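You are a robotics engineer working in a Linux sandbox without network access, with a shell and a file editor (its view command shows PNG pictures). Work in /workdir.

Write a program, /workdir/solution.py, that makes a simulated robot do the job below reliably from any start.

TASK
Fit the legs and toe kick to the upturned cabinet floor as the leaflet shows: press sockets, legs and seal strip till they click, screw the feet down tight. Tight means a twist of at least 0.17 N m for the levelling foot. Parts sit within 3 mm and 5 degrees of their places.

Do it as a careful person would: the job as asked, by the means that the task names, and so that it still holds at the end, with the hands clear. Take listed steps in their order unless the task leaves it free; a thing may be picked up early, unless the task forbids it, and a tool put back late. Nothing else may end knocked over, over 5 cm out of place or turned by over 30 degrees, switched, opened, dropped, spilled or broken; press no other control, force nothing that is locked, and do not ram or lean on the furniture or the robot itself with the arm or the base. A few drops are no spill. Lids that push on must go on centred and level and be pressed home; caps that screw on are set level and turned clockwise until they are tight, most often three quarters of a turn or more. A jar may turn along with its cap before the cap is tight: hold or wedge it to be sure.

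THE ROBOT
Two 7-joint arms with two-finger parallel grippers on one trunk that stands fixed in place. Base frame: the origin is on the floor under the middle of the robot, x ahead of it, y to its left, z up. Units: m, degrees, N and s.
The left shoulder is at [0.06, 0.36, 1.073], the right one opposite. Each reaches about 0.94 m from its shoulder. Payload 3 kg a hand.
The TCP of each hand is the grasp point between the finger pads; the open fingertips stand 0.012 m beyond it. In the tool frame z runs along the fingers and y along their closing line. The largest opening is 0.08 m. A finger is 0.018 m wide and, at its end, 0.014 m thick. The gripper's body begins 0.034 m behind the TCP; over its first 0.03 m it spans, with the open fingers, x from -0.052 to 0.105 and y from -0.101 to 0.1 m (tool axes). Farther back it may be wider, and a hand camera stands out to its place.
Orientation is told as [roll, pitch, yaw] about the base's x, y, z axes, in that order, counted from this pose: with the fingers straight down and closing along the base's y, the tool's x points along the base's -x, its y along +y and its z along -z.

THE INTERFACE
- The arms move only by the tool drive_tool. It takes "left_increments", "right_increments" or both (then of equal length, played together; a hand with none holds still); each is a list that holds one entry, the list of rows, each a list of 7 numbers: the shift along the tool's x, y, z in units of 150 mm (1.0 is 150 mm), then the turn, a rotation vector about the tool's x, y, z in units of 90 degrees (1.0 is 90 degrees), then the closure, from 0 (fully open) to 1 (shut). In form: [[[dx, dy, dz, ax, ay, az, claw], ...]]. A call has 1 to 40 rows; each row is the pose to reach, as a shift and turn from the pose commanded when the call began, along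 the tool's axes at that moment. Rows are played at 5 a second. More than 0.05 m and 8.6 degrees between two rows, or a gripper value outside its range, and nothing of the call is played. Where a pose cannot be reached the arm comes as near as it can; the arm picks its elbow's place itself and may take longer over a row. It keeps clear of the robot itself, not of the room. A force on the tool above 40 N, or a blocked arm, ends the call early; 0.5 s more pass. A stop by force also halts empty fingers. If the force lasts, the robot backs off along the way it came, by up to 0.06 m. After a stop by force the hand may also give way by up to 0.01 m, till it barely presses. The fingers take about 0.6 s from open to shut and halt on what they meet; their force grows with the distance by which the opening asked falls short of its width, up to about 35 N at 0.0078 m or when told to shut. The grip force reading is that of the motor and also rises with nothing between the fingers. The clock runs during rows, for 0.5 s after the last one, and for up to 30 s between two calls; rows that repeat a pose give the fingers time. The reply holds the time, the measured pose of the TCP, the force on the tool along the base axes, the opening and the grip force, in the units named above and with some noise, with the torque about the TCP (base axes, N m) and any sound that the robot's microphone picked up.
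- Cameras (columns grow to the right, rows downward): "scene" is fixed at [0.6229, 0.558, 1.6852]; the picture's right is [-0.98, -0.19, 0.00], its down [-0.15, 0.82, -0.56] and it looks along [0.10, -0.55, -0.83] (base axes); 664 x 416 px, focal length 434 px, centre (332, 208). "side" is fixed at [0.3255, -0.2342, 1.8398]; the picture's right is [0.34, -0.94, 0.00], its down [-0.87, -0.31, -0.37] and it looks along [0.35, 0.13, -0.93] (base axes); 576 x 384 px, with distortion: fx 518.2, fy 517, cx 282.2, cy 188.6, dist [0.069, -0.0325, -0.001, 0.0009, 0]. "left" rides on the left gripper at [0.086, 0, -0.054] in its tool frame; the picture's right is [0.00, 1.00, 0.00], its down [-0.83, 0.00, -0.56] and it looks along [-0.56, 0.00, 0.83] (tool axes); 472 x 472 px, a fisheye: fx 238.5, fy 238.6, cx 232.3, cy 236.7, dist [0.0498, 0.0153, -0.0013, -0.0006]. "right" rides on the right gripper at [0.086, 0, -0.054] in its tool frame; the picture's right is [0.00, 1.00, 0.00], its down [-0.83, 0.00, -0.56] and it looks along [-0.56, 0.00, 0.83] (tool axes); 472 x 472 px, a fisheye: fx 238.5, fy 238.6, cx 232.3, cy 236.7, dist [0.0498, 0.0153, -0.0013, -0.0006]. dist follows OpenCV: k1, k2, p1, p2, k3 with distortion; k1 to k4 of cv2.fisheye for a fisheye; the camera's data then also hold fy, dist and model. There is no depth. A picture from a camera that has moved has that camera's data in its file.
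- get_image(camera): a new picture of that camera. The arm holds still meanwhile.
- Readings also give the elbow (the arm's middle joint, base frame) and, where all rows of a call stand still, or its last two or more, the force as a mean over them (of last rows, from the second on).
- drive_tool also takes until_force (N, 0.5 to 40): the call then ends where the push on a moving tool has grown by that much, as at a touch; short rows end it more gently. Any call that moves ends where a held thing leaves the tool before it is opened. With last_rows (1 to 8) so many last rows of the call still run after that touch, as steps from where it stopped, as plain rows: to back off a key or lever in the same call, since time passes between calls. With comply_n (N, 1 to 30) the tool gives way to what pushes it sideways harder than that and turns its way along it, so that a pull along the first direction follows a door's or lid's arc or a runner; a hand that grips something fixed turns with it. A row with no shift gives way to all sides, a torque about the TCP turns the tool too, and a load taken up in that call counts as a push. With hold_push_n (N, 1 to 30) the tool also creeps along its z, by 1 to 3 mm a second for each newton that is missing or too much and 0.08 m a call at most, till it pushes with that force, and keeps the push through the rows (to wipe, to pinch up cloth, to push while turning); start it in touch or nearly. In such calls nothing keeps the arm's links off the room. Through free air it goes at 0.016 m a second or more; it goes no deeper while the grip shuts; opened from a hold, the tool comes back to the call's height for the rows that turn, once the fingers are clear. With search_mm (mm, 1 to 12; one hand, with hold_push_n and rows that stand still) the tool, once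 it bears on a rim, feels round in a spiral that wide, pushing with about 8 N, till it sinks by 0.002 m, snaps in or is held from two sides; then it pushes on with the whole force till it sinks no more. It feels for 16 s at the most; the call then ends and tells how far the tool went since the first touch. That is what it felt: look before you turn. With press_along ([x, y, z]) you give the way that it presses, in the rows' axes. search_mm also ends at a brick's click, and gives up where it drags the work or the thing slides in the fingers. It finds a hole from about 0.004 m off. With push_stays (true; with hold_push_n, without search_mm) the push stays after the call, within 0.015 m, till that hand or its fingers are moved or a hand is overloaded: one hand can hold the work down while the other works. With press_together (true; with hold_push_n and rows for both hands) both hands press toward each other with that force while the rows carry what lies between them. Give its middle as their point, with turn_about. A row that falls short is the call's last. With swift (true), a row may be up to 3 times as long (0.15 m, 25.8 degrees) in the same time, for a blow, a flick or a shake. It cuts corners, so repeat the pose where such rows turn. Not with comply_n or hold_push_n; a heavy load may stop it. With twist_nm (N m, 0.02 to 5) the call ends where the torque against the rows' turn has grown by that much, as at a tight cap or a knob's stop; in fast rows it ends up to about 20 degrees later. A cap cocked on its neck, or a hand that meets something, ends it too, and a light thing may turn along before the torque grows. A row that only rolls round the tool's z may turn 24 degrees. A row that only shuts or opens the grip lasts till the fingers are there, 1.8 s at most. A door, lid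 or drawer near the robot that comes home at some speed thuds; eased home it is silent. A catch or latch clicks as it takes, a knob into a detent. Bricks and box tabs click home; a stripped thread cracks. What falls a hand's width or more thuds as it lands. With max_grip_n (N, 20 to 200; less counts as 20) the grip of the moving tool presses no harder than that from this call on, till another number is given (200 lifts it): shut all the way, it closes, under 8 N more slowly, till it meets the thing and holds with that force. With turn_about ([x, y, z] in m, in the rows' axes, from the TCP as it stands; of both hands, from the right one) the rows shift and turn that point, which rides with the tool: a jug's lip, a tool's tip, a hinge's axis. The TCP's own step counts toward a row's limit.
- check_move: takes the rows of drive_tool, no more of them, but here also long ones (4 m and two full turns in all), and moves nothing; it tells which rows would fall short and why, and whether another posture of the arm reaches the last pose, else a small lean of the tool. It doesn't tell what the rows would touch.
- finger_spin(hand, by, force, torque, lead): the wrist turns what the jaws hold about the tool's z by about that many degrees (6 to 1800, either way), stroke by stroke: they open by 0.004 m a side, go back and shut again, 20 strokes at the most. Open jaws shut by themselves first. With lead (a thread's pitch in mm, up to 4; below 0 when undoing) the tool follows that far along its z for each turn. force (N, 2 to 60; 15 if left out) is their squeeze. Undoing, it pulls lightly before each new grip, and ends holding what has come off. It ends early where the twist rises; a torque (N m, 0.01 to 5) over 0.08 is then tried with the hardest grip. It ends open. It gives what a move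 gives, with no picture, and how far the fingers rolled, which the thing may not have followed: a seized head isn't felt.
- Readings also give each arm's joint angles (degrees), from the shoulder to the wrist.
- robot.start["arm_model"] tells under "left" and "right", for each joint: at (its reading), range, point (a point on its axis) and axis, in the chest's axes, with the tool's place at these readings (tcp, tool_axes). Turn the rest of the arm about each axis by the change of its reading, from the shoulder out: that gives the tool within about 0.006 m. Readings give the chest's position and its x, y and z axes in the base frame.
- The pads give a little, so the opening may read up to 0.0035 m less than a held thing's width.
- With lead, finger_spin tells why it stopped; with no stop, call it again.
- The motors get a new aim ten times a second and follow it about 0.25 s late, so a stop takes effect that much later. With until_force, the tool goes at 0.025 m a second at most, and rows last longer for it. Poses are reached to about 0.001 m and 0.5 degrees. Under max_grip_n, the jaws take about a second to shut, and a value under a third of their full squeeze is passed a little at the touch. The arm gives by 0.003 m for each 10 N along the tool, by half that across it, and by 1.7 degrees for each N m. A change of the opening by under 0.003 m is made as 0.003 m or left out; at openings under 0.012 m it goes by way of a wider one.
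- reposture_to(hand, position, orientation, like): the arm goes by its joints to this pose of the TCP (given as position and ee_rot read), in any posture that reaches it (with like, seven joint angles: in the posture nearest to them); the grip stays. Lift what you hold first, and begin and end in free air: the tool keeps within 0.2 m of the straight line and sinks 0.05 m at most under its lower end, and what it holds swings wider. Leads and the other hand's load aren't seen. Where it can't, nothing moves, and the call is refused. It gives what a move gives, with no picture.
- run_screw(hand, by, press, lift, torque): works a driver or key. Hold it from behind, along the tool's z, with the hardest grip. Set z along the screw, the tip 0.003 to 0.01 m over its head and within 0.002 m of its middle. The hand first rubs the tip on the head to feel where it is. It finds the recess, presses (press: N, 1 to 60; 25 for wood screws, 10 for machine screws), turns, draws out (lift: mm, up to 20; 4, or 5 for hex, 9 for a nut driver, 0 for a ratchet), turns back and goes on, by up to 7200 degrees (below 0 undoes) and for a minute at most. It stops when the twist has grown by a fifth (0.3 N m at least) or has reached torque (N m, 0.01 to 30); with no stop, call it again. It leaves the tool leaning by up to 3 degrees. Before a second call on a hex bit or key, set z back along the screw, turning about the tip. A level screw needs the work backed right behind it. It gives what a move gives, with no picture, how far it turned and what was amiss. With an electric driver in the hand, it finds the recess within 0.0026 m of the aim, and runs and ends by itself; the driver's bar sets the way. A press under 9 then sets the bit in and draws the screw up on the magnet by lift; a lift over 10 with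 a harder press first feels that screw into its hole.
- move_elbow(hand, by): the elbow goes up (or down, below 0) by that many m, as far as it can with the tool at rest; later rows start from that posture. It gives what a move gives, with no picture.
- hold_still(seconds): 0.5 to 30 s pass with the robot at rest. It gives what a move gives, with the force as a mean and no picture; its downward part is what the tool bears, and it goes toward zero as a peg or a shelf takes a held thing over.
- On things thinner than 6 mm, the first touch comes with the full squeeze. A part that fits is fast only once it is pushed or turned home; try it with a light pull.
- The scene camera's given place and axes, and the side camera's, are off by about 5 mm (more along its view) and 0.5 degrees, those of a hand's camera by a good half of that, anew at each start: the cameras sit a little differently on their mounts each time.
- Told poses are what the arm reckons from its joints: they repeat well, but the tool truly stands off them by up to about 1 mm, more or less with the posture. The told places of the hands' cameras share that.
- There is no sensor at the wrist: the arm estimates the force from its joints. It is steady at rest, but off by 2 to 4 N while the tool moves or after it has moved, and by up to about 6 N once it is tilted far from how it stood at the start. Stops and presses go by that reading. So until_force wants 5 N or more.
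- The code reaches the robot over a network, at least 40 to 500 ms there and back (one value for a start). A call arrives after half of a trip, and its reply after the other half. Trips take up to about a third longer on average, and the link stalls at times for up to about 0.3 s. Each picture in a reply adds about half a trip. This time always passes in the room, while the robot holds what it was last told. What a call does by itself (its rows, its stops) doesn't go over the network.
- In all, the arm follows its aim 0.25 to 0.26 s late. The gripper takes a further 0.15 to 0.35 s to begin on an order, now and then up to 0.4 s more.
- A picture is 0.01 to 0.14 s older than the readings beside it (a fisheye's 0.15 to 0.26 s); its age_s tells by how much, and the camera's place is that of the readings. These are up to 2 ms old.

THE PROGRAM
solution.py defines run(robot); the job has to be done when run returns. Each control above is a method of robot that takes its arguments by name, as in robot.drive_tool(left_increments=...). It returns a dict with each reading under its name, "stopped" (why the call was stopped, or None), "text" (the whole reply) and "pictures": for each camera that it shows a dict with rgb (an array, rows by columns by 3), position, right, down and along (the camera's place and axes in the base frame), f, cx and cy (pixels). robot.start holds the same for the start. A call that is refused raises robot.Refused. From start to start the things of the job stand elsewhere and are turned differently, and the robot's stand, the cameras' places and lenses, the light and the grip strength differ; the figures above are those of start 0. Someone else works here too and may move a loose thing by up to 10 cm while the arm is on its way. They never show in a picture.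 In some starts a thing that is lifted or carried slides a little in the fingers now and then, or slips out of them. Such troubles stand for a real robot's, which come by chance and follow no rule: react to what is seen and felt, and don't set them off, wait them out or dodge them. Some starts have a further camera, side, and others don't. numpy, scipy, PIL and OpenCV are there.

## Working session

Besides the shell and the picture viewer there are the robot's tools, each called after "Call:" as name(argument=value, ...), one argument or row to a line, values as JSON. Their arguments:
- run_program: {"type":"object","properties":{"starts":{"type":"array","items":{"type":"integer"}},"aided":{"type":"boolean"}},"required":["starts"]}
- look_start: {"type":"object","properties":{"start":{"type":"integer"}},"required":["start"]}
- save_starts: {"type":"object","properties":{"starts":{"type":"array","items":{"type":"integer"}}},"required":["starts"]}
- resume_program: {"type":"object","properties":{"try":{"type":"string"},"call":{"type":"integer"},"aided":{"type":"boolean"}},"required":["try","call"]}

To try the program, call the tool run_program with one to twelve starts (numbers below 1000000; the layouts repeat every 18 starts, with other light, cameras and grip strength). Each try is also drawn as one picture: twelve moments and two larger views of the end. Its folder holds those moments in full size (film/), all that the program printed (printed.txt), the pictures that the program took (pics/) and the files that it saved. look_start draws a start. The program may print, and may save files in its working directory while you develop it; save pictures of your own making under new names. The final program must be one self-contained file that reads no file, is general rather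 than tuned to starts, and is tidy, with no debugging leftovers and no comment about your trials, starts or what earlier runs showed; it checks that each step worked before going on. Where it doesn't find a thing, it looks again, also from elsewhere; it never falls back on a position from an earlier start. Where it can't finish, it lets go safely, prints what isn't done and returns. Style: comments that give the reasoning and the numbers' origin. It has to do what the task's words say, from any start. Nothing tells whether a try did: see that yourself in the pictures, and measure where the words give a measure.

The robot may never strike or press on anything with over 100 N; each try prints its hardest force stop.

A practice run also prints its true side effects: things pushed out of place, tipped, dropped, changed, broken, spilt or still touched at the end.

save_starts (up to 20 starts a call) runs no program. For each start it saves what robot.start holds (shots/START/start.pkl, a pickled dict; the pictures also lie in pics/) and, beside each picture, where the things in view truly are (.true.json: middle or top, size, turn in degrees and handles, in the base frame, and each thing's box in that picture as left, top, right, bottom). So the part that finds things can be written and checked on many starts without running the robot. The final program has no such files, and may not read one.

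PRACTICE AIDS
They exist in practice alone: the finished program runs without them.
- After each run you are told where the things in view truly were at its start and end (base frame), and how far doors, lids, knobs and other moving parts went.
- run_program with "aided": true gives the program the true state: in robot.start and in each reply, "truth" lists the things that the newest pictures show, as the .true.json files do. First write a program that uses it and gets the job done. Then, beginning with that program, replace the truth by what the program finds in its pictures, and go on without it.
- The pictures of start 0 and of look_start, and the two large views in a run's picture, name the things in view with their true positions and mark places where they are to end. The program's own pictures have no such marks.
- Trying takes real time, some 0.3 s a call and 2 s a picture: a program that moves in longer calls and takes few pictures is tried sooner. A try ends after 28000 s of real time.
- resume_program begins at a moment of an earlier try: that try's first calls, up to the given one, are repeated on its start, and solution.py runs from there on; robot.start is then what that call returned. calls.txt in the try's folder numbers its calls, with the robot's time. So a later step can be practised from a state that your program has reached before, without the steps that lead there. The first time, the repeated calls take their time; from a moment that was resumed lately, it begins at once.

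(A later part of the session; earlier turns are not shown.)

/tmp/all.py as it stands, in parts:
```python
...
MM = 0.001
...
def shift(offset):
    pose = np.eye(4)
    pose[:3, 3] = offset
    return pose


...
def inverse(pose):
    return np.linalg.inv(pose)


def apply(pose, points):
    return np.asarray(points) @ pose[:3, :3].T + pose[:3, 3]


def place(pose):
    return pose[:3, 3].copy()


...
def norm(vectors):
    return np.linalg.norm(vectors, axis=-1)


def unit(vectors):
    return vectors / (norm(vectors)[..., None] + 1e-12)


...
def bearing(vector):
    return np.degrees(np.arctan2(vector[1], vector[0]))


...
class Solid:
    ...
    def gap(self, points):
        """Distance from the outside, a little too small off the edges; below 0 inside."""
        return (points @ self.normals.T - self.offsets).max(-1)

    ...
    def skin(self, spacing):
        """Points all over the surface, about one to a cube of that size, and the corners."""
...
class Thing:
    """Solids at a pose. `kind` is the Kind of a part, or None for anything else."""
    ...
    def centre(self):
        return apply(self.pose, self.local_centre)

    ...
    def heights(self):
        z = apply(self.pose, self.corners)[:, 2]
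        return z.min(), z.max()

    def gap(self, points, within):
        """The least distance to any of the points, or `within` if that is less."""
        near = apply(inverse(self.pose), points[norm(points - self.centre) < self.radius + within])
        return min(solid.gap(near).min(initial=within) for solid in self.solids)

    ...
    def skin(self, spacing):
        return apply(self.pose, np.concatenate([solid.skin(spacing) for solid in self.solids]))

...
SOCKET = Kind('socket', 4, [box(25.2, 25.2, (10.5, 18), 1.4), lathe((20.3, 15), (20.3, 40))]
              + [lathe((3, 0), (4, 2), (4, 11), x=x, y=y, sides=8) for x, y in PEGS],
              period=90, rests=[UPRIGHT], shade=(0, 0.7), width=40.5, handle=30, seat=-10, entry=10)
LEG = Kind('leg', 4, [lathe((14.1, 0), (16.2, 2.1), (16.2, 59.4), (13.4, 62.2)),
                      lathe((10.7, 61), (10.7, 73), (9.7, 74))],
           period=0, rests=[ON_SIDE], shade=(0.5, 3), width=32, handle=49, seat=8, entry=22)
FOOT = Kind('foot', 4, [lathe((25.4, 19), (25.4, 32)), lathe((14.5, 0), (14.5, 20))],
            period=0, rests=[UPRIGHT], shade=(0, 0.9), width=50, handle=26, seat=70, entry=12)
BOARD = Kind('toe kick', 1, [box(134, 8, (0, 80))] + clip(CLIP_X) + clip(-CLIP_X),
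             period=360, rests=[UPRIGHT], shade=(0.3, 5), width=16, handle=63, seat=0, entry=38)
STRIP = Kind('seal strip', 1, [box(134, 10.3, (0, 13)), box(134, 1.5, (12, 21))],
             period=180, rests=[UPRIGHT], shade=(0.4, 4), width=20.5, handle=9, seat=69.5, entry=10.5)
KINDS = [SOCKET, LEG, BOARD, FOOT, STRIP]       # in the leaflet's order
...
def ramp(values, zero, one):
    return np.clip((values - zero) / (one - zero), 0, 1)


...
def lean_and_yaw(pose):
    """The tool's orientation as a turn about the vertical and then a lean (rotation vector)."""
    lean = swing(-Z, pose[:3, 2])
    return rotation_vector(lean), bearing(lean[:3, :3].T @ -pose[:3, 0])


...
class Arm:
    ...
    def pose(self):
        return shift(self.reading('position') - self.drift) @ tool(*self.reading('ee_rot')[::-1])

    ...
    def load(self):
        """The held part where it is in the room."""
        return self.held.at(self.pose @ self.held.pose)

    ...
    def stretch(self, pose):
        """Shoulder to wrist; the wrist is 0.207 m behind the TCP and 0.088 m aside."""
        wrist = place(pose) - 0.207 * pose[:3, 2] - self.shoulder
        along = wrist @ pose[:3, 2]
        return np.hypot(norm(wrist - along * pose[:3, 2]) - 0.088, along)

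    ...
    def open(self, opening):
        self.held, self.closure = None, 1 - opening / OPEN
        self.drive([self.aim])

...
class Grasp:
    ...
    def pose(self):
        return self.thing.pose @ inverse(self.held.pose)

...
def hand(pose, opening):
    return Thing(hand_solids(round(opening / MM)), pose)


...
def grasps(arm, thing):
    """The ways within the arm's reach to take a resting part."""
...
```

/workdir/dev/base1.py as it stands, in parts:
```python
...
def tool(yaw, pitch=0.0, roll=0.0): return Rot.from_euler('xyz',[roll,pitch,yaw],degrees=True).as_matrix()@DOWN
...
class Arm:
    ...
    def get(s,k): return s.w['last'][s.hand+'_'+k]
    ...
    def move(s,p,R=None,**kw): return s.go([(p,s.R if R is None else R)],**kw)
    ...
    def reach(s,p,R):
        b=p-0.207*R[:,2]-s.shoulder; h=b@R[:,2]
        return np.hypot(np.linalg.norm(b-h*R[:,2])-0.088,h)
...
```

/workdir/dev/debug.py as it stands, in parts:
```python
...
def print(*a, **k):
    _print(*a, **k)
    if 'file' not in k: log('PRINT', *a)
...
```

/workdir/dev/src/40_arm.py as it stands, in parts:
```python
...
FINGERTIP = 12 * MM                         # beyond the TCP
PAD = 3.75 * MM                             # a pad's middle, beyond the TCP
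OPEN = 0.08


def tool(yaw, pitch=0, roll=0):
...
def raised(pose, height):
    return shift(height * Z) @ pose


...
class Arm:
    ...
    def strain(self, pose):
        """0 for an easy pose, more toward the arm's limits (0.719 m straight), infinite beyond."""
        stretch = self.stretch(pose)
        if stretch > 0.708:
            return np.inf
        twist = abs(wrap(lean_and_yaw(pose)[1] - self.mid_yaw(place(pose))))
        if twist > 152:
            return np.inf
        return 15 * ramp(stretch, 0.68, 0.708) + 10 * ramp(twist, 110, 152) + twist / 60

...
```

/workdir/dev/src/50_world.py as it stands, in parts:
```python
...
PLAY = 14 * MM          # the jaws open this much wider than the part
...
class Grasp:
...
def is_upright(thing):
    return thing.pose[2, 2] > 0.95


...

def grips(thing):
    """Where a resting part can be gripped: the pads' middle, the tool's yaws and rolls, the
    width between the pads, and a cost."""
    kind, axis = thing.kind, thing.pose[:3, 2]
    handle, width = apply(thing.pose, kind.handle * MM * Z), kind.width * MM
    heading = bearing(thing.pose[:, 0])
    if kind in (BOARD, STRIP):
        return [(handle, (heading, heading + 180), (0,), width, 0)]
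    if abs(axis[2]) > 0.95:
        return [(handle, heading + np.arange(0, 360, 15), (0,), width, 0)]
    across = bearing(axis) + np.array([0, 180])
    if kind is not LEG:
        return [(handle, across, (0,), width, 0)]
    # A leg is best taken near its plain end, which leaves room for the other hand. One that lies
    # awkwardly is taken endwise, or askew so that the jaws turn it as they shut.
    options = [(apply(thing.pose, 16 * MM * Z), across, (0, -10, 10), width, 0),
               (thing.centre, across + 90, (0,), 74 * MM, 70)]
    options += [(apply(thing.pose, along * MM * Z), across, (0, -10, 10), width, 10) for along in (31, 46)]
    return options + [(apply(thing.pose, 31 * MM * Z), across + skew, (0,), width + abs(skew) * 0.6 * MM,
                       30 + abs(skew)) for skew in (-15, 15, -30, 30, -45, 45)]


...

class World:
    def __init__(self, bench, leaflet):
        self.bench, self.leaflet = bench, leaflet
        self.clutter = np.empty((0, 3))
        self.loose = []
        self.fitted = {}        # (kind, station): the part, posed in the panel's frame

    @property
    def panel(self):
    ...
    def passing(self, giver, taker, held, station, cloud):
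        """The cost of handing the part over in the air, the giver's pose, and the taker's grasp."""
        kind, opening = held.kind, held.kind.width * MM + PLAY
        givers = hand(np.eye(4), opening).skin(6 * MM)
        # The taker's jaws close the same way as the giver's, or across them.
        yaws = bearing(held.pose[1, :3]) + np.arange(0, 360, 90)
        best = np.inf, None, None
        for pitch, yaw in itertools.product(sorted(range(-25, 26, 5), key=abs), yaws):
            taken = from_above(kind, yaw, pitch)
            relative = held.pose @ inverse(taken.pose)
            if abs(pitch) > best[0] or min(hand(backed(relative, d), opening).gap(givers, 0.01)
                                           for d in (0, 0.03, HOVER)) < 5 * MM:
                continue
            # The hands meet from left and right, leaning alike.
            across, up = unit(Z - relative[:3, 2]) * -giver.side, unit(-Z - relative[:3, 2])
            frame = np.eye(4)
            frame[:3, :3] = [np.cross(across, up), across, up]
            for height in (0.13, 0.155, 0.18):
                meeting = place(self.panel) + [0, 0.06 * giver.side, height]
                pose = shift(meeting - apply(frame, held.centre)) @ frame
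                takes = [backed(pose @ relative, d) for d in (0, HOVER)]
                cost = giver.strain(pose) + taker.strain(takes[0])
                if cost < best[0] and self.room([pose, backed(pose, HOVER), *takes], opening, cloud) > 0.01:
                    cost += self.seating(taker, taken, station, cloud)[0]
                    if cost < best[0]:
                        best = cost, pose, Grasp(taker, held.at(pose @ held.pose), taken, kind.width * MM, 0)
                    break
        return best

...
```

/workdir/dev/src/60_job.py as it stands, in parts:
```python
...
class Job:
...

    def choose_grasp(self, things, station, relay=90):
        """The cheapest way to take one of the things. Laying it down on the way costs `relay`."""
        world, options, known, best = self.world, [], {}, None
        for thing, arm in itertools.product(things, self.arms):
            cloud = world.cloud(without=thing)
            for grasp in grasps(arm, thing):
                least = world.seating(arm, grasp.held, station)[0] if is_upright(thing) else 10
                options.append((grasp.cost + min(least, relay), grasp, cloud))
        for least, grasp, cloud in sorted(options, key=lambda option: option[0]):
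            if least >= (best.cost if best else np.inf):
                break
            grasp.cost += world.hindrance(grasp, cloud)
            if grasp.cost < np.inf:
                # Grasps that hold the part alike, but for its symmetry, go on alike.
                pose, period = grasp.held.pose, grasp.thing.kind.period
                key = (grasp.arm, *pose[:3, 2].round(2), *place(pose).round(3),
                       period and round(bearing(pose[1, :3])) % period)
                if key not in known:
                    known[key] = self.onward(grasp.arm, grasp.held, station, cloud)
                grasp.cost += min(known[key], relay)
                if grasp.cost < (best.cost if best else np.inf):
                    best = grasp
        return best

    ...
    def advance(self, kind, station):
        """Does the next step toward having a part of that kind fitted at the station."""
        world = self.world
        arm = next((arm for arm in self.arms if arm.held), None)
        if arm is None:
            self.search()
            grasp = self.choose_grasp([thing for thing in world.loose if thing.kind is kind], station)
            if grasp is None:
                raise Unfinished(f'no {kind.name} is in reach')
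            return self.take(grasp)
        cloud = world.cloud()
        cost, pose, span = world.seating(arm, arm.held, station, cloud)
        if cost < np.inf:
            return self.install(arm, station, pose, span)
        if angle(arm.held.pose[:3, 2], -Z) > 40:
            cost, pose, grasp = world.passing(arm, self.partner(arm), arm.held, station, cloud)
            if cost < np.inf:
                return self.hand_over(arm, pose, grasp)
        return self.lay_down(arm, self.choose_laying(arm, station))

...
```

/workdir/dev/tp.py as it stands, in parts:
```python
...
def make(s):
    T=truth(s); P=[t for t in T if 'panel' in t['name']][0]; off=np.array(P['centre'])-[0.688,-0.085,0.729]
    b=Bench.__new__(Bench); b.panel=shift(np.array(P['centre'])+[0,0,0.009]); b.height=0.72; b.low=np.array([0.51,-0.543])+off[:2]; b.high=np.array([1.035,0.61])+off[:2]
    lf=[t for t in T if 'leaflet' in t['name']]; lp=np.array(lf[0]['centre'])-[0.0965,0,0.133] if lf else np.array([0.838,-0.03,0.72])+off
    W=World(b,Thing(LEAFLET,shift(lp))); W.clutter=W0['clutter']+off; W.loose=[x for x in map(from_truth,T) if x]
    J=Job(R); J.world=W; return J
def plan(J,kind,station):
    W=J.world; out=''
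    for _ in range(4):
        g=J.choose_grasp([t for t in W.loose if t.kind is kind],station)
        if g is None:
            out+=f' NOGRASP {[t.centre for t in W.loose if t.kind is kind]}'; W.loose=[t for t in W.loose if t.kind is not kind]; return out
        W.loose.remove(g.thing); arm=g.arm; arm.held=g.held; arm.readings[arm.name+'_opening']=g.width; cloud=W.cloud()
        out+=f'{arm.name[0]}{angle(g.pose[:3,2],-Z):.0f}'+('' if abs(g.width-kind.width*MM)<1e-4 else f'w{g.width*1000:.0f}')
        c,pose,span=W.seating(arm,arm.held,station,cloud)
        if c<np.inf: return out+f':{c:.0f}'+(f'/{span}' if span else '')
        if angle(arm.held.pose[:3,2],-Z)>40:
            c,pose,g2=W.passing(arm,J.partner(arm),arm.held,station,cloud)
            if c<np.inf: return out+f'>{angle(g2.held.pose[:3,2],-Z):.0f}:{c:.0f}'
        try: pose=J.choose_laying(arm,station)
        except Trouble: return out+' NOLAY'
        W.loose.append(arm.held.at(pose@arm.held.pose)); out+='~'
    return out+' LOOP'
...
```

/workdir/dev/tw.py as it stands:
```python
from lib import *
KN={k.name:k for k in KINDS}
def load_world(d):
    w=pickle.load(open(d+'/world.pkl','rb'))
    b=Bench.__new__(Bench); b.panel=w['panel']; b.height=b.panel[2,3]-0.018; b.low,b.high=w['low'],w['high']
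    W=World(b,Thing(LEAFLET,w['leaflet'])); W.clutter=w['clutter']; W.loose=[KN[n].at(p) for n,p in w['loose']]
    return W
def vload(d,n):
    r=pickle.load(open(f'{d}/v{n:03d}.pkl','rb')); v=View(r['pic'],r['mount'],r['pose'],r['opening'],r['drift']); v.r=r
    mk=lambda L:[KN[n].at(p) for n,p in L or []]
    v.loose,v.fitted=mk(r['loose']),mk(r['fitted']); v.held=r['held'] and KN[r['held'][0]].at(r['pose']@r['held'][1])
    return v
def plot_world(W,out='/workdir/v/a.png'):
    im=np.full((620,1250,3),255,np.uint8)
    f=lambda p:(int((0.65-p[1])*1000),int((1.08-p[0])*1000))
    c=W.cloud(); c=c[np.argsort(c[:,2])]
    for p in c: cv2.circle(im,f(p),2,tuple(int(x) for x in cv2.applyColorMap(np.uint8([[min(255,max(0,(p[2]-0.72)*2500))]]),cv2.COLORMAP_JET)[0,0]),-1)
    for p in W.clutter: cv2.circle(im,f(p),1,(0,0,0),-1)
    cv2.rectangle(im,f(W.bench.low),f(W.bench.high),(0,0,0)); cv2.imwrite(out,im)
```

```bash
cd /workdir/dev; python3 - <<'EOF'
s=open('tp.py').read()
s=s.replace("P=[t for t in T if 'panel' in t['name']][0];","P=([t for t in T if 'panel' in t['name']]+[{'centre':[0.688,-0.085,0.729]}])[0];")
open('tp.py','w').write(s)
EOF
cat > tq.py <<'EOF'
from tp import *
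for s,kind,at in ((1,LEG,(0.93,0.25)),(3,LEG,(0.93,0.37)),(10,LEG,(0.93,0.23)),(11,LEG,(0.93,0.26)),(11,FOOT,(0.92,-0.32)),(12,SOCKET,(0.9,0.23)),(13,LEG,(0.94,0.29))):
    J=make(s); W=J.world; t=min(W.loose,key=lambda t:norm(t.centre[:2]-at))
    W.loose=[x for x in W.loose if KINDS.index(x.kind)>KINDS.index(kind)]
    print(s,kind.name,t.centre*1000,'axis',bearing(t.pose[:,2 if kind is LEG else 0]).round(),'leaflet',place(W.leaflet.pose)*1000,[x.centre*1000 for x in W.loose if norm(x.centre-t.centre)<0.15])
    rows=[]; lf=W.leaflet.skin(8*MM); rest=np.concatenate([W.clutter]+[x.skin(0.005) for x in W.loose])
    for arm in J.arms:
      for g in grasps(arm,t):
        h=hand(g.pose,g.opening); c=apply(g.pose,Thing(h.solids[4:],np.eye(4)).corners)
        r=np.array([c[:,2].min()-0.725,W.bench.high[0]-c[:,0].max(),h.gap(lf,0.05),h.gap(rest,0.05),h.gap(t.skin(3*MM),0.05)+0.0025])*1000
        rows.append((r.min(),r,lean_and_yaw(g.pose),g.width,arm.stretch(g.pose)))
    print('  n',len(rows))
    for r in sorted(rows,key=lambda r:-r[0])[:3]: print('   table,wall,leaflet,rest,self',r[1].round(),'lean',r[2][0][:2].round(),'yaw',round(r[2][1]),f'w {r[3]*1000:.0f} stretch {r[4]:.3f}')
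EOF
python3 tq.py
```

```text
1 leg [934.  252.  736.2] axis 170.0 leaflet [838. -30. 720.] []
  n 8
   table,wall,leaflet,rest,self [ 9. 64. -0. 50.  7.] lean [-19. -42.] yaw 166 w 32 stretch 0.706
   table,wall,leaflet,rest,self [  9.  68. -13.  50.   9.] lean [ -8. -44.] yaw 170 w 32 stretch 0.706
   table,wall,leaflet,rest,self [-19. 101. -22.  50.   7.] lean [  4. -41.] yaw -6 w 32 stretch 0.707
3 leg [931.  374.  736.2] axis 160.0 leaflet [838. -30. 720.] []
  n 8
   table,wall,leaflet,rest,self [ 2. 88. 50. 24.  7.] lean [ -0. -31.] yaw -17 w 32 stretch 0.707
   table,wall,leaflet,rest,self [-8. 81. 50. 15.  9.] lean [-12. -33.] yaw -20 w 32 stretch 0.708
   table,wall,leaflet,rest,self [-8. 93. 50. 26.  7.] lean [ -2. -36.] yaw -17 w 32 stretch 0.702
10 leg [934.  234.  736.2] axis -3.0 leaflet [838. -30. 720.] []
  n 20
   table,wall,leaflet,rest,self [ 9. 78. -1. 50.  7.] lean [-13. -44.] yaw 173 w 32 stretch 0.697
   table,wall,leaflet,rest,self [15. 69. -4. 50.  7.] lean [-13. -39.] yaw 173 w 32 stretch 0.698
   table,wall,leaflet,rest,self [18. 60. -7. 50.  7.] lean [-12. -34.] yaw 174 w 32 stretch 0.702
11 leg [930.  255.  736.2] axis -77.0 leaflet [838. -30. 720.] []
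  n 0
11 foot [ 917. -317.  736.] axis 7.0 leaflet [838. -30. 720.] []
  n 30
   table,wall,leaflet,rest,self [12. 79.  3. 50.  9.] lean [ 11. -28.] yaw 22 w 50 stretch 0.706
   table,wall,leaflet,rest,self [ 1. 83.  6. 44.  9.] lean [ 13. -32.] yaw 22 w 50 stretch 0.699
   table,wall,leaflet,rest,self [19. 77. -5. 21.  9.] lean [  5. -45.] yaw -173 w 50 stretch 0.690
12 socket [904. 230. 740.] axis 75.0 leaflet [838. -30. 720.] [array([817. , 258. , 736.2])]
  n 41
   table,wall,leaflet,rest,self [ 7. 60.  9.  1.  4.] lean [-25. -25.] yaw -45 w 40 stretch 0.704
   table,wall,leaflet,rest,self [31. 79.  1.  4.  5.] lean [-10. -39.] yaw 165 w 40 stretch 0.686
   table,wall,leaflet,rest,self [25. 88.  1.  0.  6.] lean [-12. -43.] yaw 165 w 40 stretch 0.684
13 leg [935.  294.  736.2] axis 67.0 leaflet [838. -30. 720.] []
  n 0
```

```bash
cd /workdir/dev; cat base1.py > ../solution.py; cat >> ../solution.py <<'EOF'
def run(robot):
    w={'last':robot.start}; L=Arm(robot,'left',w)
    for yaw,pitch,y in ((0,-40,0.36),(175,42,0.3),(-20,-30,0.3)):
        R=tool(yaw,pitch)
        L.move([0.7,y,0.95],R)
        for st in (0.70,0.708,0.712,0.715,0.717,0.719,0.722):
            p=np.array([0.8,y,0.83])
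            while L.reach(p,R)<st: p[0]+=0.0002
            r=L.move(p,R,step=0.02); print(st,(p*1000).round(1),((L.p-p)*1000).round(1),np.degrees(Rot.from_matrix(R.T@L.R).magnitude()).round(1),round(L.reach(L.p,L.R),4),np.round(L.get('joint angles')),L.get('force'),r['stopped'])
        L.move([0.7,y,0.95],R)
EOF
```

```text
(no output)
```

Call:
run_program(
  starts=[0],
  aided=true,
)

```text
start 0: the program ran to its end; ended at 56 s after 29 calls; force stops 0; side effects: none; picture: runs/022_start0/film.png
truly, at the start (base frame, m): toe kick board middle [0.692, -0.389, 0.76], turned 180.0 degrees; leg socket middle [0.612, 0.118, 0.74], turned 137.0 degrees; leg socket middle [0.781, 0.343, 0.74], turned -28.0 degrees; leg socket middle [0.708, 0.124, 0.74], turned 65.0 degrees; leg socket middle [0.925, 0.328, 0.74], turned -129.0 degrees; cabinet leg middle [0.706, 0.285, 0.736], turned -97.0 degrees; cabinet leg middle [0.811, 0.249, 0.736], turned 162.0 degrees; cabinet leg middle [0.917, 0.25, 0.736], turned 176.0 degrees; cabinet leg middle [0.606, 0.234, 0.736], turned 99.0 degrees; levelling foot middle [0.583, -0.266, 0.736], turned -176.0 degrees; levelling foot middle [0.652, -0.294, 0.736], turned -93.0 degrees; levelling foot middle [0.784, -0.295, 0.736], turned 34.0 degrees; levelling foot middle [0.891, -0.347, 0.736], turned -23.0 degrees; floor seal strip middle [0.7, -0.488, 0.73], turned 171.0 degrees; cabinet floor panel middle [0.688, -0.085, 0.729], turned -90.0 degrees
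truly, at the end (base frame, m): toe kick board middle [0.692, -0.389, 0.76], turned 180.0 degrees; leg socket middle [0.612, 0.118, 0.74], turned 137.0 degrees; leg socket middle [0.781, 0.343, 0.74], turned -28.0 degrees; leg socket middle [0.708, 0.124, 0.74], turned 65.0 degrees; leg socket middle [0.925, 0.328, 0.74], turned -129.0 degrees; cabinet leg middle [0.706, 0.285, 0.736], turned -97.0 degrees; cabinet leg middle [0.811, 0.249, 0.736], turned 162.0 degrees; cabinet leg middle [0.917, 0.25, 0.736], turned 176.0 degrees; cabinet leg middle [0.606, 0.234, 0.736], turned 99.0 degrees; levelling foot middle [0.583, -0.266, 0.736], turned -176.0 degrees; levelling foot middle [0.652, -0.294, 0.736], turned -93.0 degrees; levelling foot middle [0.784, -0.295, 0.736], turned 34.0 degrees; levelling foot middle [0.891, -0.347, 0.736], turned -23.0 degrees; floor seal strip middle [0.7, -0.488, 0.73], turned 171.0 degrees; door plank middle [0.655, 0.428, 0.732], turned 0.0 degrees; cup hinge middle [0.807, 0.475, 0.759], turned -99.0 degrees
0.7 [946.2 360.  830. ] [ 0.4 -2.   0.7] 0.4 0.7003 [ -4.  73.   6.  53. -11.  15.   6.] [-1.3, 0.3, -2.2] None
0.708 [954.4 360.  830. ] [ 0.  -0.1 -0.1] 0.3 0.708 [ -3.  76.   6.  47. -11.  17.   6.] [-1.7, -1.3, -1.7] None
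0.712 [958.4 360.  830. ] [-0.2 -0.4  0. ] 0.3 0.7118 [ -3.  78.   6.  43. -11.  19.   5.] [-1.4, -1.1, -1.1] None
0.715 [961.6 360.  830. ] [ 0.   0.  -0.1] 0.4 0.7151 [ -3.  80.   7.  39. -10.  21.   4.] [-1.1, -0.3, -1.3] None
0.717 [963.6 360.  830. ] [-0.2  0.4  0.3] 0.2 0.717 [ -3.  82.   6.  36. -10.  23.   4.] [-1.5, 0.1, -1.8] None
0.719 [965.6 360.  830. ] [-0.1 -0.1 -0.1] 0.2 0.719 [ -2.  85.   7.  30. -10.  25.   3.] [-1.6, 1.0, -1.8] None
0.722 [968.6 360.  830. ] [-2.8  0.  -0.2] 0.2 0.7193 [-2. 87.  6. 26. -8. 27.  2.] [-0.7, 1.0, -1.8] None
0.7 [946.2 300.  830. ] [-0.6  1.4 -0.8] 0.2 0.6997 [ -10.   76.   24.   50.  -43.   16. -160.] [-1.2, 0.4, -0.7] None
0.708 [954.4 300.  830. ] [-0.5 -0.4  0.1] 0.6 0.7078 [  -8.   80.   24.   44.  -42.   19. -162.] [-1.4, 1.0, -0.8] None
0.712 [958.4 300.  830. ] [ 0.5  0.2 -0.4] 0.1 0.7126 [  -8.   82.   26.   39.  -40.   21. -166.] [-1.4, 0.2, -0.3] None
0.715 [961.6 300.  830. ] [-1.  -0.4  0.5] 0.1 0.7141 [  -7.   84.   27.   37.  -39.   22. -167.] [-1.2, 0.4, -0.9] None
0.717 [963.6 300.  830. ] [ 0.7  0.4 -0.4] 0.2 0.7179 [  -5.   88.   28.   30.  -37.   25. -170.] [-1.3, 0.8, -1.0] None
0.719 [965.6 300.  830. ] [-0.4  0.1  0.6] 0.3 0.7185 [  -4.   89.   27.   26.  -34.   26. -173.] [-0.8, 1.0, -0.9] None
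0.722 [968.6 300.  830. ] [-2.9 -0.2  1. ] 0.4 0.7187 [  -3.   89.   23.   25.  -28.   25. -175.] [-0.7, -0.4, -1.4] None
0.7 [926.4 300.  830. ] [-0.5 -0.7  0.6] 0.2 0.6992 [  2.  69.   3.  54.  12.  29. -27.] [-0.8, 0.4, 0.0] None
0.708 [934.6 300.  830. ] [ 0.2 -0.7  0. ] 0.5 0.7089 [  2.  73.   3.  46.  12.  33. -26.] [-0.3, 1.2, -1.0] None
0.712 [938.6 300.  830. ] [-0.2  0.5  0.5] 0.2 0.7115 [  2.  75.   3.  44.  11.  34. -26.] [-1.3, 0.8, -1.1] None
0.715 [941.6 300.  830. ] [-0.2  0.  -0.4] 0.2 0.7146 [  2.  77.   3.  40.  11.  35. -25.] [-1.2, 1.0, -0.8] None
0.717 [943.6 300.  830. ] [-0.1  0.2  0.8] 0.2 0.7165 [  2.  78.   2.  37.  11.  37. -25.] [-1.4, 0.9, -1.2] None
0.719 [945.8 300.  830. ] [-0.5 -0.5  0.2] 0.3 0.7193 [  2.  84.   3.  27.   9.  42. -24.] [-1.7, 0.1, -0.4] None
0.722 [948.8 300.  830. ] [-3.6 -0.4 -0.3] 0.3 0.7193 [  2.  84.   3.  27.   9.  42. -24.] [-1.4, 0.1, -0.5] None
```

```bash
cd /workdir/dev; python3 - <<'EOF'
p='src/40_arm.py'; s=open(p).read()
s=s.replace("""        if stretch > 0.708:
            return np.inf""","""        if stretch > FULL_STRETCH:
            return np.inf""")
s=s.replace("15 * ramp(stretch, 0.68, 0.708)","25 * ramp(stretch, 0.68, FULL_STRETCH) ** 2")
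s=s.replace("OPEN = 0.08\n","OPEN = 0.08\nFULL_STRETCH = 0.716                        # shoulder to wrist; a straight arm has 0.719\n")
s=s.replace("limits (0.719 m straight), infinite","limits, infinite")
open(p,'w').write(s)
p='src/50_world.py'; s=open(p).read()
a=s.index("def grips(thing):"); b=s.index("class World:")
s=s[:a]+'''def grips(thing, awkward):
    """Where a resting part can be gripped: the pads' middle, the tool's yaws and rolls, the
    width between the pads, and a cost. `awkward` adds those for a far or cramped part."""
    kind, axis = thing.kind, thing.pose[:3, 2]
    handle, width = apply(thing.pose, kind.handle * MM * Z), kind.width * MM
    heading = bearing(thing.pose[:, 0])
    if kind in (BOARD, STRIP):
        return [(handle, (heading, heading + 180), (0,), width, 0)]
    if abs(axis[2]) > 0.95:
        return [(handle, heading + np.arange(0, 360, 7.5 if awkward else 15), (0,), width, 0)]
    across = bearing(axis) + np.array([0, 180])
    if kind is not LEG:
        return [(handle, across, (0,), width, 0)]
    # A leg is best taken near its plain end, which leaves room for the other hand.
    points = [apply(thing.pose, along * MM * Z) for along in (16, 31, 6, 55)]
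    if not awkward:
        return [(points[0], across, (0, -10, 10), width, 0), (points[1], across, (0,), width, 10)]
    # Else anywhere along it, or endwise, or askew so that the jaws turn it as they shut.
    return ([(point, across, range(-15, 16, 5), width, 0) for point in points]
            + [(thing.centre, across + 90, (0,), 74 * MM, 40)]
            + [(point, across + skew, (0, -7, 7), width + abs(skew) * 0.6 * MM, 20 + 1.5 * abs(skew))
               for point in points[:2] + [apply(thing.pose, 46 * MM * Z)] for skew in (-15, 15, -30, 30, -45, 45)])


def grasps(arm, thing, awkward):
    """The ways within the arm's reach to take a resting part."""
    # The fingertips must stay off the ground, and off a socket's plate.
    floor = thing.heights()[0] + (20 * MM if thing.kind is SOCKET and is_upright(thing) else 2 * MM)
    toward = unit((arm.shoulder - thing.centre) * [1, 1, 0])
    for point, yaws, rolls, width, cost in grips(thing, awkward):
        tips = [(x, y * (min(width + PLAY, OPEN) / 2 + 14 * MM), FINGERTIP)
                for x in (-9 * MM, 9 * MM) for y in (-1, 1)]
        for yaw, roll, pitch in itertools.product(yaws, rolls, range(-50, 51, 5)):
            middle = shift(point) @ tool(yaw, pitch, roll) @ shift(-PAD * Z)
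            # The pads are 18 mm wide, so they still hold when they stand 5 mm short.
            for short in (0, 5 * MM) if awkward else (0,):
                pose = shift(short * (toward - middle[:3, 1] * (toward @ middle[:3, 1]))) @ middle
                lift = max(floor - apply(pose, tips)[:, 2].min(), 0)
                pose = raised(pose, lift)
                if lift < 6 * MM and (strain := arm.strain(pose)) < np.inf:
                    yield Grasp(arm, thing, thing.at(inverse(pose) @ thing.pose), width,
                                cost + abs(pitch) + 2 * abs(roll) + strain + (lift + 2 * short) / MM)


'''+s[b:]
s=s.replace('''        kind, opening = held.kind, held.kind.width * MM + PLAY
''','''        kind, opening = held.kind, held.kind.width * MM + PLAY
        if held.pose[0, 2] > 0.5:       # the giver's camera is in the way
            return np.inf, None, None
''')
open(p,'w').write(s)
p='src/60_job.py'; s=open(p).read()
s=s.replace("def choose_grasp(self, things, station, relay=90):","def choose_grasp(self, things, station, awkward=False, relay=90):")
s=s.replace("for grasp in grasps(arm, thing):","for grasp in grasps(arm, thing, awkward):")
s=s.replace("< 0.712","< FULL_STRETCH + MM")
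s=s.replace("""            grasp = self.choose_grasp([thing for thing in world.loose if thing.kind is kind], station)
""","""            things = [thing for thing in world.loose if thing.kind is kind]
            grasp = self.choose_grasp(things, station) or self.choose_grasp(things, station, awkward=True)
""")
open(p,'w').write(s)
s=open('tp.py').read()
s=s.replace("g=J.choose_grasp([t for t in W.loose if t.kind is kind],station)","th=[t for t in W.loose if t.kind is kind]; g=J.choose_grasp(th,station)\n        if g is None: g=J.choose_grasp(th,station,awkward=True); out+='!'")
open('tp.py','w').write(s)
EOF
export OMP_NUM_THREADS=1 OPENBLAS_NUM_THREADS=1; (python3 tp.py 0 1 2 3 4 5 6 7 8 > /tmp/p1.txt 2>&1 &) ; sleep 3; timeout 560 python3 tp.py 9 10 11 12 13 14 15 16 17 > /tmp/p2.txt 2>&1; sleep 20; cat /tmp/p1.txt /tmp/p2.txt
```

```text
0 23s l5:16 r10:12 l0:0 l30~r0:0 | l0>10:13 l5>0:1 r10>0:1 !l38~l0>0:1 | r0:1 | r5:27/135 r0:9/255 r5:15/240 r15:27/240 | r0:10
1 13s l5:16 r0:0 l0:0 l5:16 | l0>10:13 l0>0:1 l0>0:1 !l38~l0>0:1 | r0:1 | r5:27/135 r0:9/255 r0:9/240 r15:27/240 | r0:10
2 12s l5:16 r20:27 l0:0 l5:16 | l0>10:13 l0>0:1 l10>0:1 l20>0:1 | r0:1 | r5:27/135 r0:9/255 r0:9/240 r0:9/255 | r0:10
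3 27s l5:16 r25:33 l0:0 l5:16 | r0>10:11 l0>0:1 l10>0:1 !l25~r10>10:11 | r0:1 | r5:27/135 r0:9/255 r0:9/240 r15:27/240 | r0:10
4 10s l5:16 r0:0 l0:0 r0:0 | l0>10:13 l0>0:1 l0>0:1 l10>0:1 | r0:1 | r5:27/135 r0:9/255 r0:9/240 ! NOGRASP [array([ 0.94, -0.31,  0.74])] | r0:10
5 23s r20:29 r15:20 l0:0 l30~r0:0 | l0>20:22 l0>0:4 l10>0:1 l18~l0~l0~l0~ LOOP | r0:1 | r10:47/75 r0:9/255 r0:9/255 r20:35/240 | r0:10
6 15s l5:16 l0~r0:0 l0:0 l5:16 | l0>10:13 l0>0:1 r0>0:1 l27>0:1 | r0:1 | r5:27/135 r0:9/255 r0:9/240 r10:21/255 | r0:10
7 11s l5:16 r0:1 l0:0 l10:13 | r0>10:11 l0>0:1 l0>0:1 l0>0:1 | r0:1 | r5:27/135 r0:9/255 r0:9/240 ! NOGRASP [array([ 0.91, -0.28,  0.74])] | r0:10
8 13s l5:16 r0:1 l0:0 l5:16 | r0>10:11 l0>0:1 l0~r10>0:1 !l35w74>25:28 | r0:1 | r5:27/135 r0:9/255 r0:9/240 r10:21/255 | r0:10
9 10s l5:16 r0:0 l0:0 l5:16 | l0>10:13 l0>0:1 l0>0:1 l0>0:1 | r0:1 | r5:27/135 r0:9/255 r0:9/240 r15:27/240 | r0:10
10 37s l5:16 r5:6 l0:0 l5:16 | r0>10:11 l0~l0~l0~l0~ LOOP r15>0:1 l5~r10>10:11 | r0:1 | r5:27/135 r0:9/255 r0:9/240 r25:42/225 | r0:10
11 11s l5:16 r0:0 l0:0 l5:16 | l0>10:13 l10>0:1 l0~r10>0:1 ! NOGRASP [array([0.93, 0.26, 0.74])] | r0:1 | r5:27/135 r0:9/255 r0:9/240 r30:58/120 | r0:10
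12 9s l5:16 r0:1 l0:0 !l20:27 | l0>10:13 l0>0:1 l0>0:1 l0>0:1 | r0:1 | r5:27/135 r0:9/255 r0:9/240 r25:42/225 | r0:10
13 12s l5:16 r0:0 l0:0 r0:0 | r0>10:11 l0>0:1 l0>0:1 ! NOGRASP [array([0.94, 0.29, 0.74])] | r0:1 | r5:27/135 r0:9/255 r0:9/240 r15:27/240 | r0:10
14 12s l5:16 r0:0 l0:0 l5:16 | r0>10:11 l0>0:1 r0>0:1 !l25w74>20:22 | r0:1 | r5:27/135 r0:9/255 r0:9/240 r25:42/225 | r0:10
15 47s l5:16 r0:1 l0:0 r5:5 | l0>10:13 l0>0:1 l41~l0>0:1 !l0~r10>10:11 | r0:1 | r5:27/135 r0:9/255 r0:9/240 r5:15/255 | r0:10
16 13s l5:16 r0:0 l0:0 l5:16 | r0>10:11 l0>0:1 l0>0:1 l22>0:1 | r0:1 | r5:27/135 r0:9/255 r0:9/240 r20:36/225 | r0:10
17 14s l5:16 r0:0 l0:0 l5:16 | l0>10:13 l0>0:1 l15>0:1 !l25w59>0:2 | r0:1 | r5:27/135 r0:9/255 r0:9/240 r10:21/255 | r0:10
```

```bash
cd /workdir/dev; sed -i 's/for s,kind,at in .*/for s,kind,at in ((4,FOOT,(0.94,-0.31)),(7,FOOT,(0.91,-0.28)),(11,LEG,(0.93,0.26)),(13,LEG,(0.94,0.29))):/; s/grasps(arm,t)/grasps(arm,t,True)/; s/KINDS.index(x.kind)>KINDS.index(kind)/KINDS.index(x.kind)>KINDS.index(kind)/; s/\[:3\]: print/[:4]: print/' tq.py; python3 tq.py; python3 - <<'EOF'
import json,glob
for s in range(18):
    for f in glob.glob(f'/workdir/shots/{s}/pics/*.true.json'):
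        d=json.load(open(f)); d=d if isinstance(d,list) else d.get('things',d)
        l=[t for t in d if 'leaflet' in t['name']]
        if l: print(s,l[0]['centre'],l[0]['yaw'],end=' | '); break
EOF
```

```text
4 foot [ 940. -311.  736.] axis -102.0 leaflet [838. -30. 720.] []
  n 90
   table,wall,leaflet,rest,self [13. 66. -6. 50.  9.] lean [ 15. -48.] yaw -162 w 50 stretch 0.707
   table,wall,leaflet,rest,self [19. 57. -8. 50.  9.] lean [ 14. -43.] yaw -162 w 50 stretch 0.708
   table,wall,leaflet,rest,self [-9. 61. -2. 50.  9.] lean [ 17. -36.] yaw 25 w 50 stretch 0.714
   table,wall,leaflet,rest,self [ -9.  75. -10.  50.   9.] lean [ 12. -38.] yaw 18 w 50 stretch 0.711
7 foot [ 911. -276.  736.] axis -113.0 leaflet [838. -30. 720.] []
  n 258
   table,wall,leaflet,rest,self [ 1. 46.  2. 50.  9.] lean [ 28. -22.] yaw 52 w 50 stretch 0.715
   table,wall,leaflet,rest,self [ 1. 54. -1. 50.  9.] lean [ 25. -25.] yaw 44 w 50 stretch 0.709
   table,wall,leaflet,rest,self [ 1. 56. -1. 50.  9.] lean [ 25. -25.] yaw 44 w 50 stretch 0.707
   table,wall,leaflet,rest,self [12. 54. -1. 50.  9.] lean [ 21. -21.] yaw 44 w 50 stretch 0.712
11 leg [930.  255.  736.2] axis -77.0 leaflet [838. -30. 720.] []
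  n 79
   table,wall,leaflet,rest,self [ 3. 63.  4. 50.  3.] lean [-10. -29.] yaw -30 w 59 stretch 0.716
   table,wall,leaflet,rest,self [ 3. 67.  6. 50.  5.] lean [-10. -29.] yaw -30 w 59 stretch 0.712
   table,wall,leaflet,rest,self [-8. 71.  8. 50.  4.] lean [-12. -33.] yaw -30 w 59 stretch 0.706
   table,wall,leaflet,rest,self [-8. 64. -5. 50.  0.] lean [-12. -33.] yaw -30 w 59 stretch 0.715
13 leg [935.  294.  736.2] axis 67.0 leaflet [838. -30. 720.] []
  n 103
   table,wall,leaflet,rest,self [ 9. 57.  1. 50.  0.] lean [ 10. -44.] yaw -161 w 59 stretch 0.714
   table,wall,leaflet,rest,self [16. 52.  2. 50. -0.] lean [  8. -40.] yaw -161 w 59 stretch 0.713
   table,wall,leaflet,rest,self [ 3. 66. -1. 50. -1.] lean [ 11. -49.] yaw -161 w 59 stretch 0.714
   table,wall,leaflet,rest,self [ 9. 62.  1. 50. -2.] lean [ 10. -44.] yaw -161 w 59 stretch 0.710
2 [0.93, -0.039, 0.853] -90.0 | 9 [0.934, -0.025, 0.853] -90.0 | 15 [0.932, -0.033, 0.853] -90.0 | 
```

Call:
look_start(
  start=7,
)

```text
time_s: 0.0
left_position: [0.5747, 0.151, 0.9864]
left_ee_rot: [0.0, 0.0, -0.1]
left_force: [0.0, 0.0, 0.0]
left_wrist_torque: [0.0, 0.0, 0.0]
left_opening: 0.08
left_finger_force: 0.1
left_joint angles: [18.0, 6.9, 4.1, 123.0, -0.6, 50.0, 22.4]
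left_elbow: [0.1721, 0.3168, 1.377]
right_position: [0.5612, -0.4027, 0.9978]
right_ee_rot: [0.0, 0.0, 0.0]
right_force: [0.0, 0.0, 0.0]
right_wrist_torque: [0.0, 0.0, 0.0]
right_opening: 0.08
right_finger_force: 0.0
right_joint angles: [-5.6, -2.3, 0.8, 132.9, 0.0, 49.4, -4.9]
right_elbow: [0.1299, -0.3659, 1.392]
chest position: [-0.0, -0.0002, 1.0732]
chest axes: [[1.0, -0.0004, 0.0], [0.0004, 1.0, 0.0], [0.0, 0.0, 1.0]]
pictures: runs/023_start7/pics/000_scene.png, runs/023_start7/pics/000_right.png, runs/023_start7/pics/000_left.png, runs/023_start7/pics/000_side.png
```

```bash
cd /workdir/dev; python3 - <<'EOF'
import cv2,numpy as np
a=cv2.imread('../shots/7/pics/000_right.png'); b=cv2.imread('../shots/7/pics/000_side.png'); c=cv2.imread('../shots/7/pics/000_scene.png')
g=lambda im:(255*(im/255.)**0.6).astype(np.uint8)
a=cv2.resize(cv2.rotate(g(a),cv2.ROTATE_180),(700,700)); b=cv2.resize(g(b),(1050,700))[:,300:1000]
cv2.imwrite('../v/a.png',np.hstack([a,b]))
EOF
```

```text
(no output)
```

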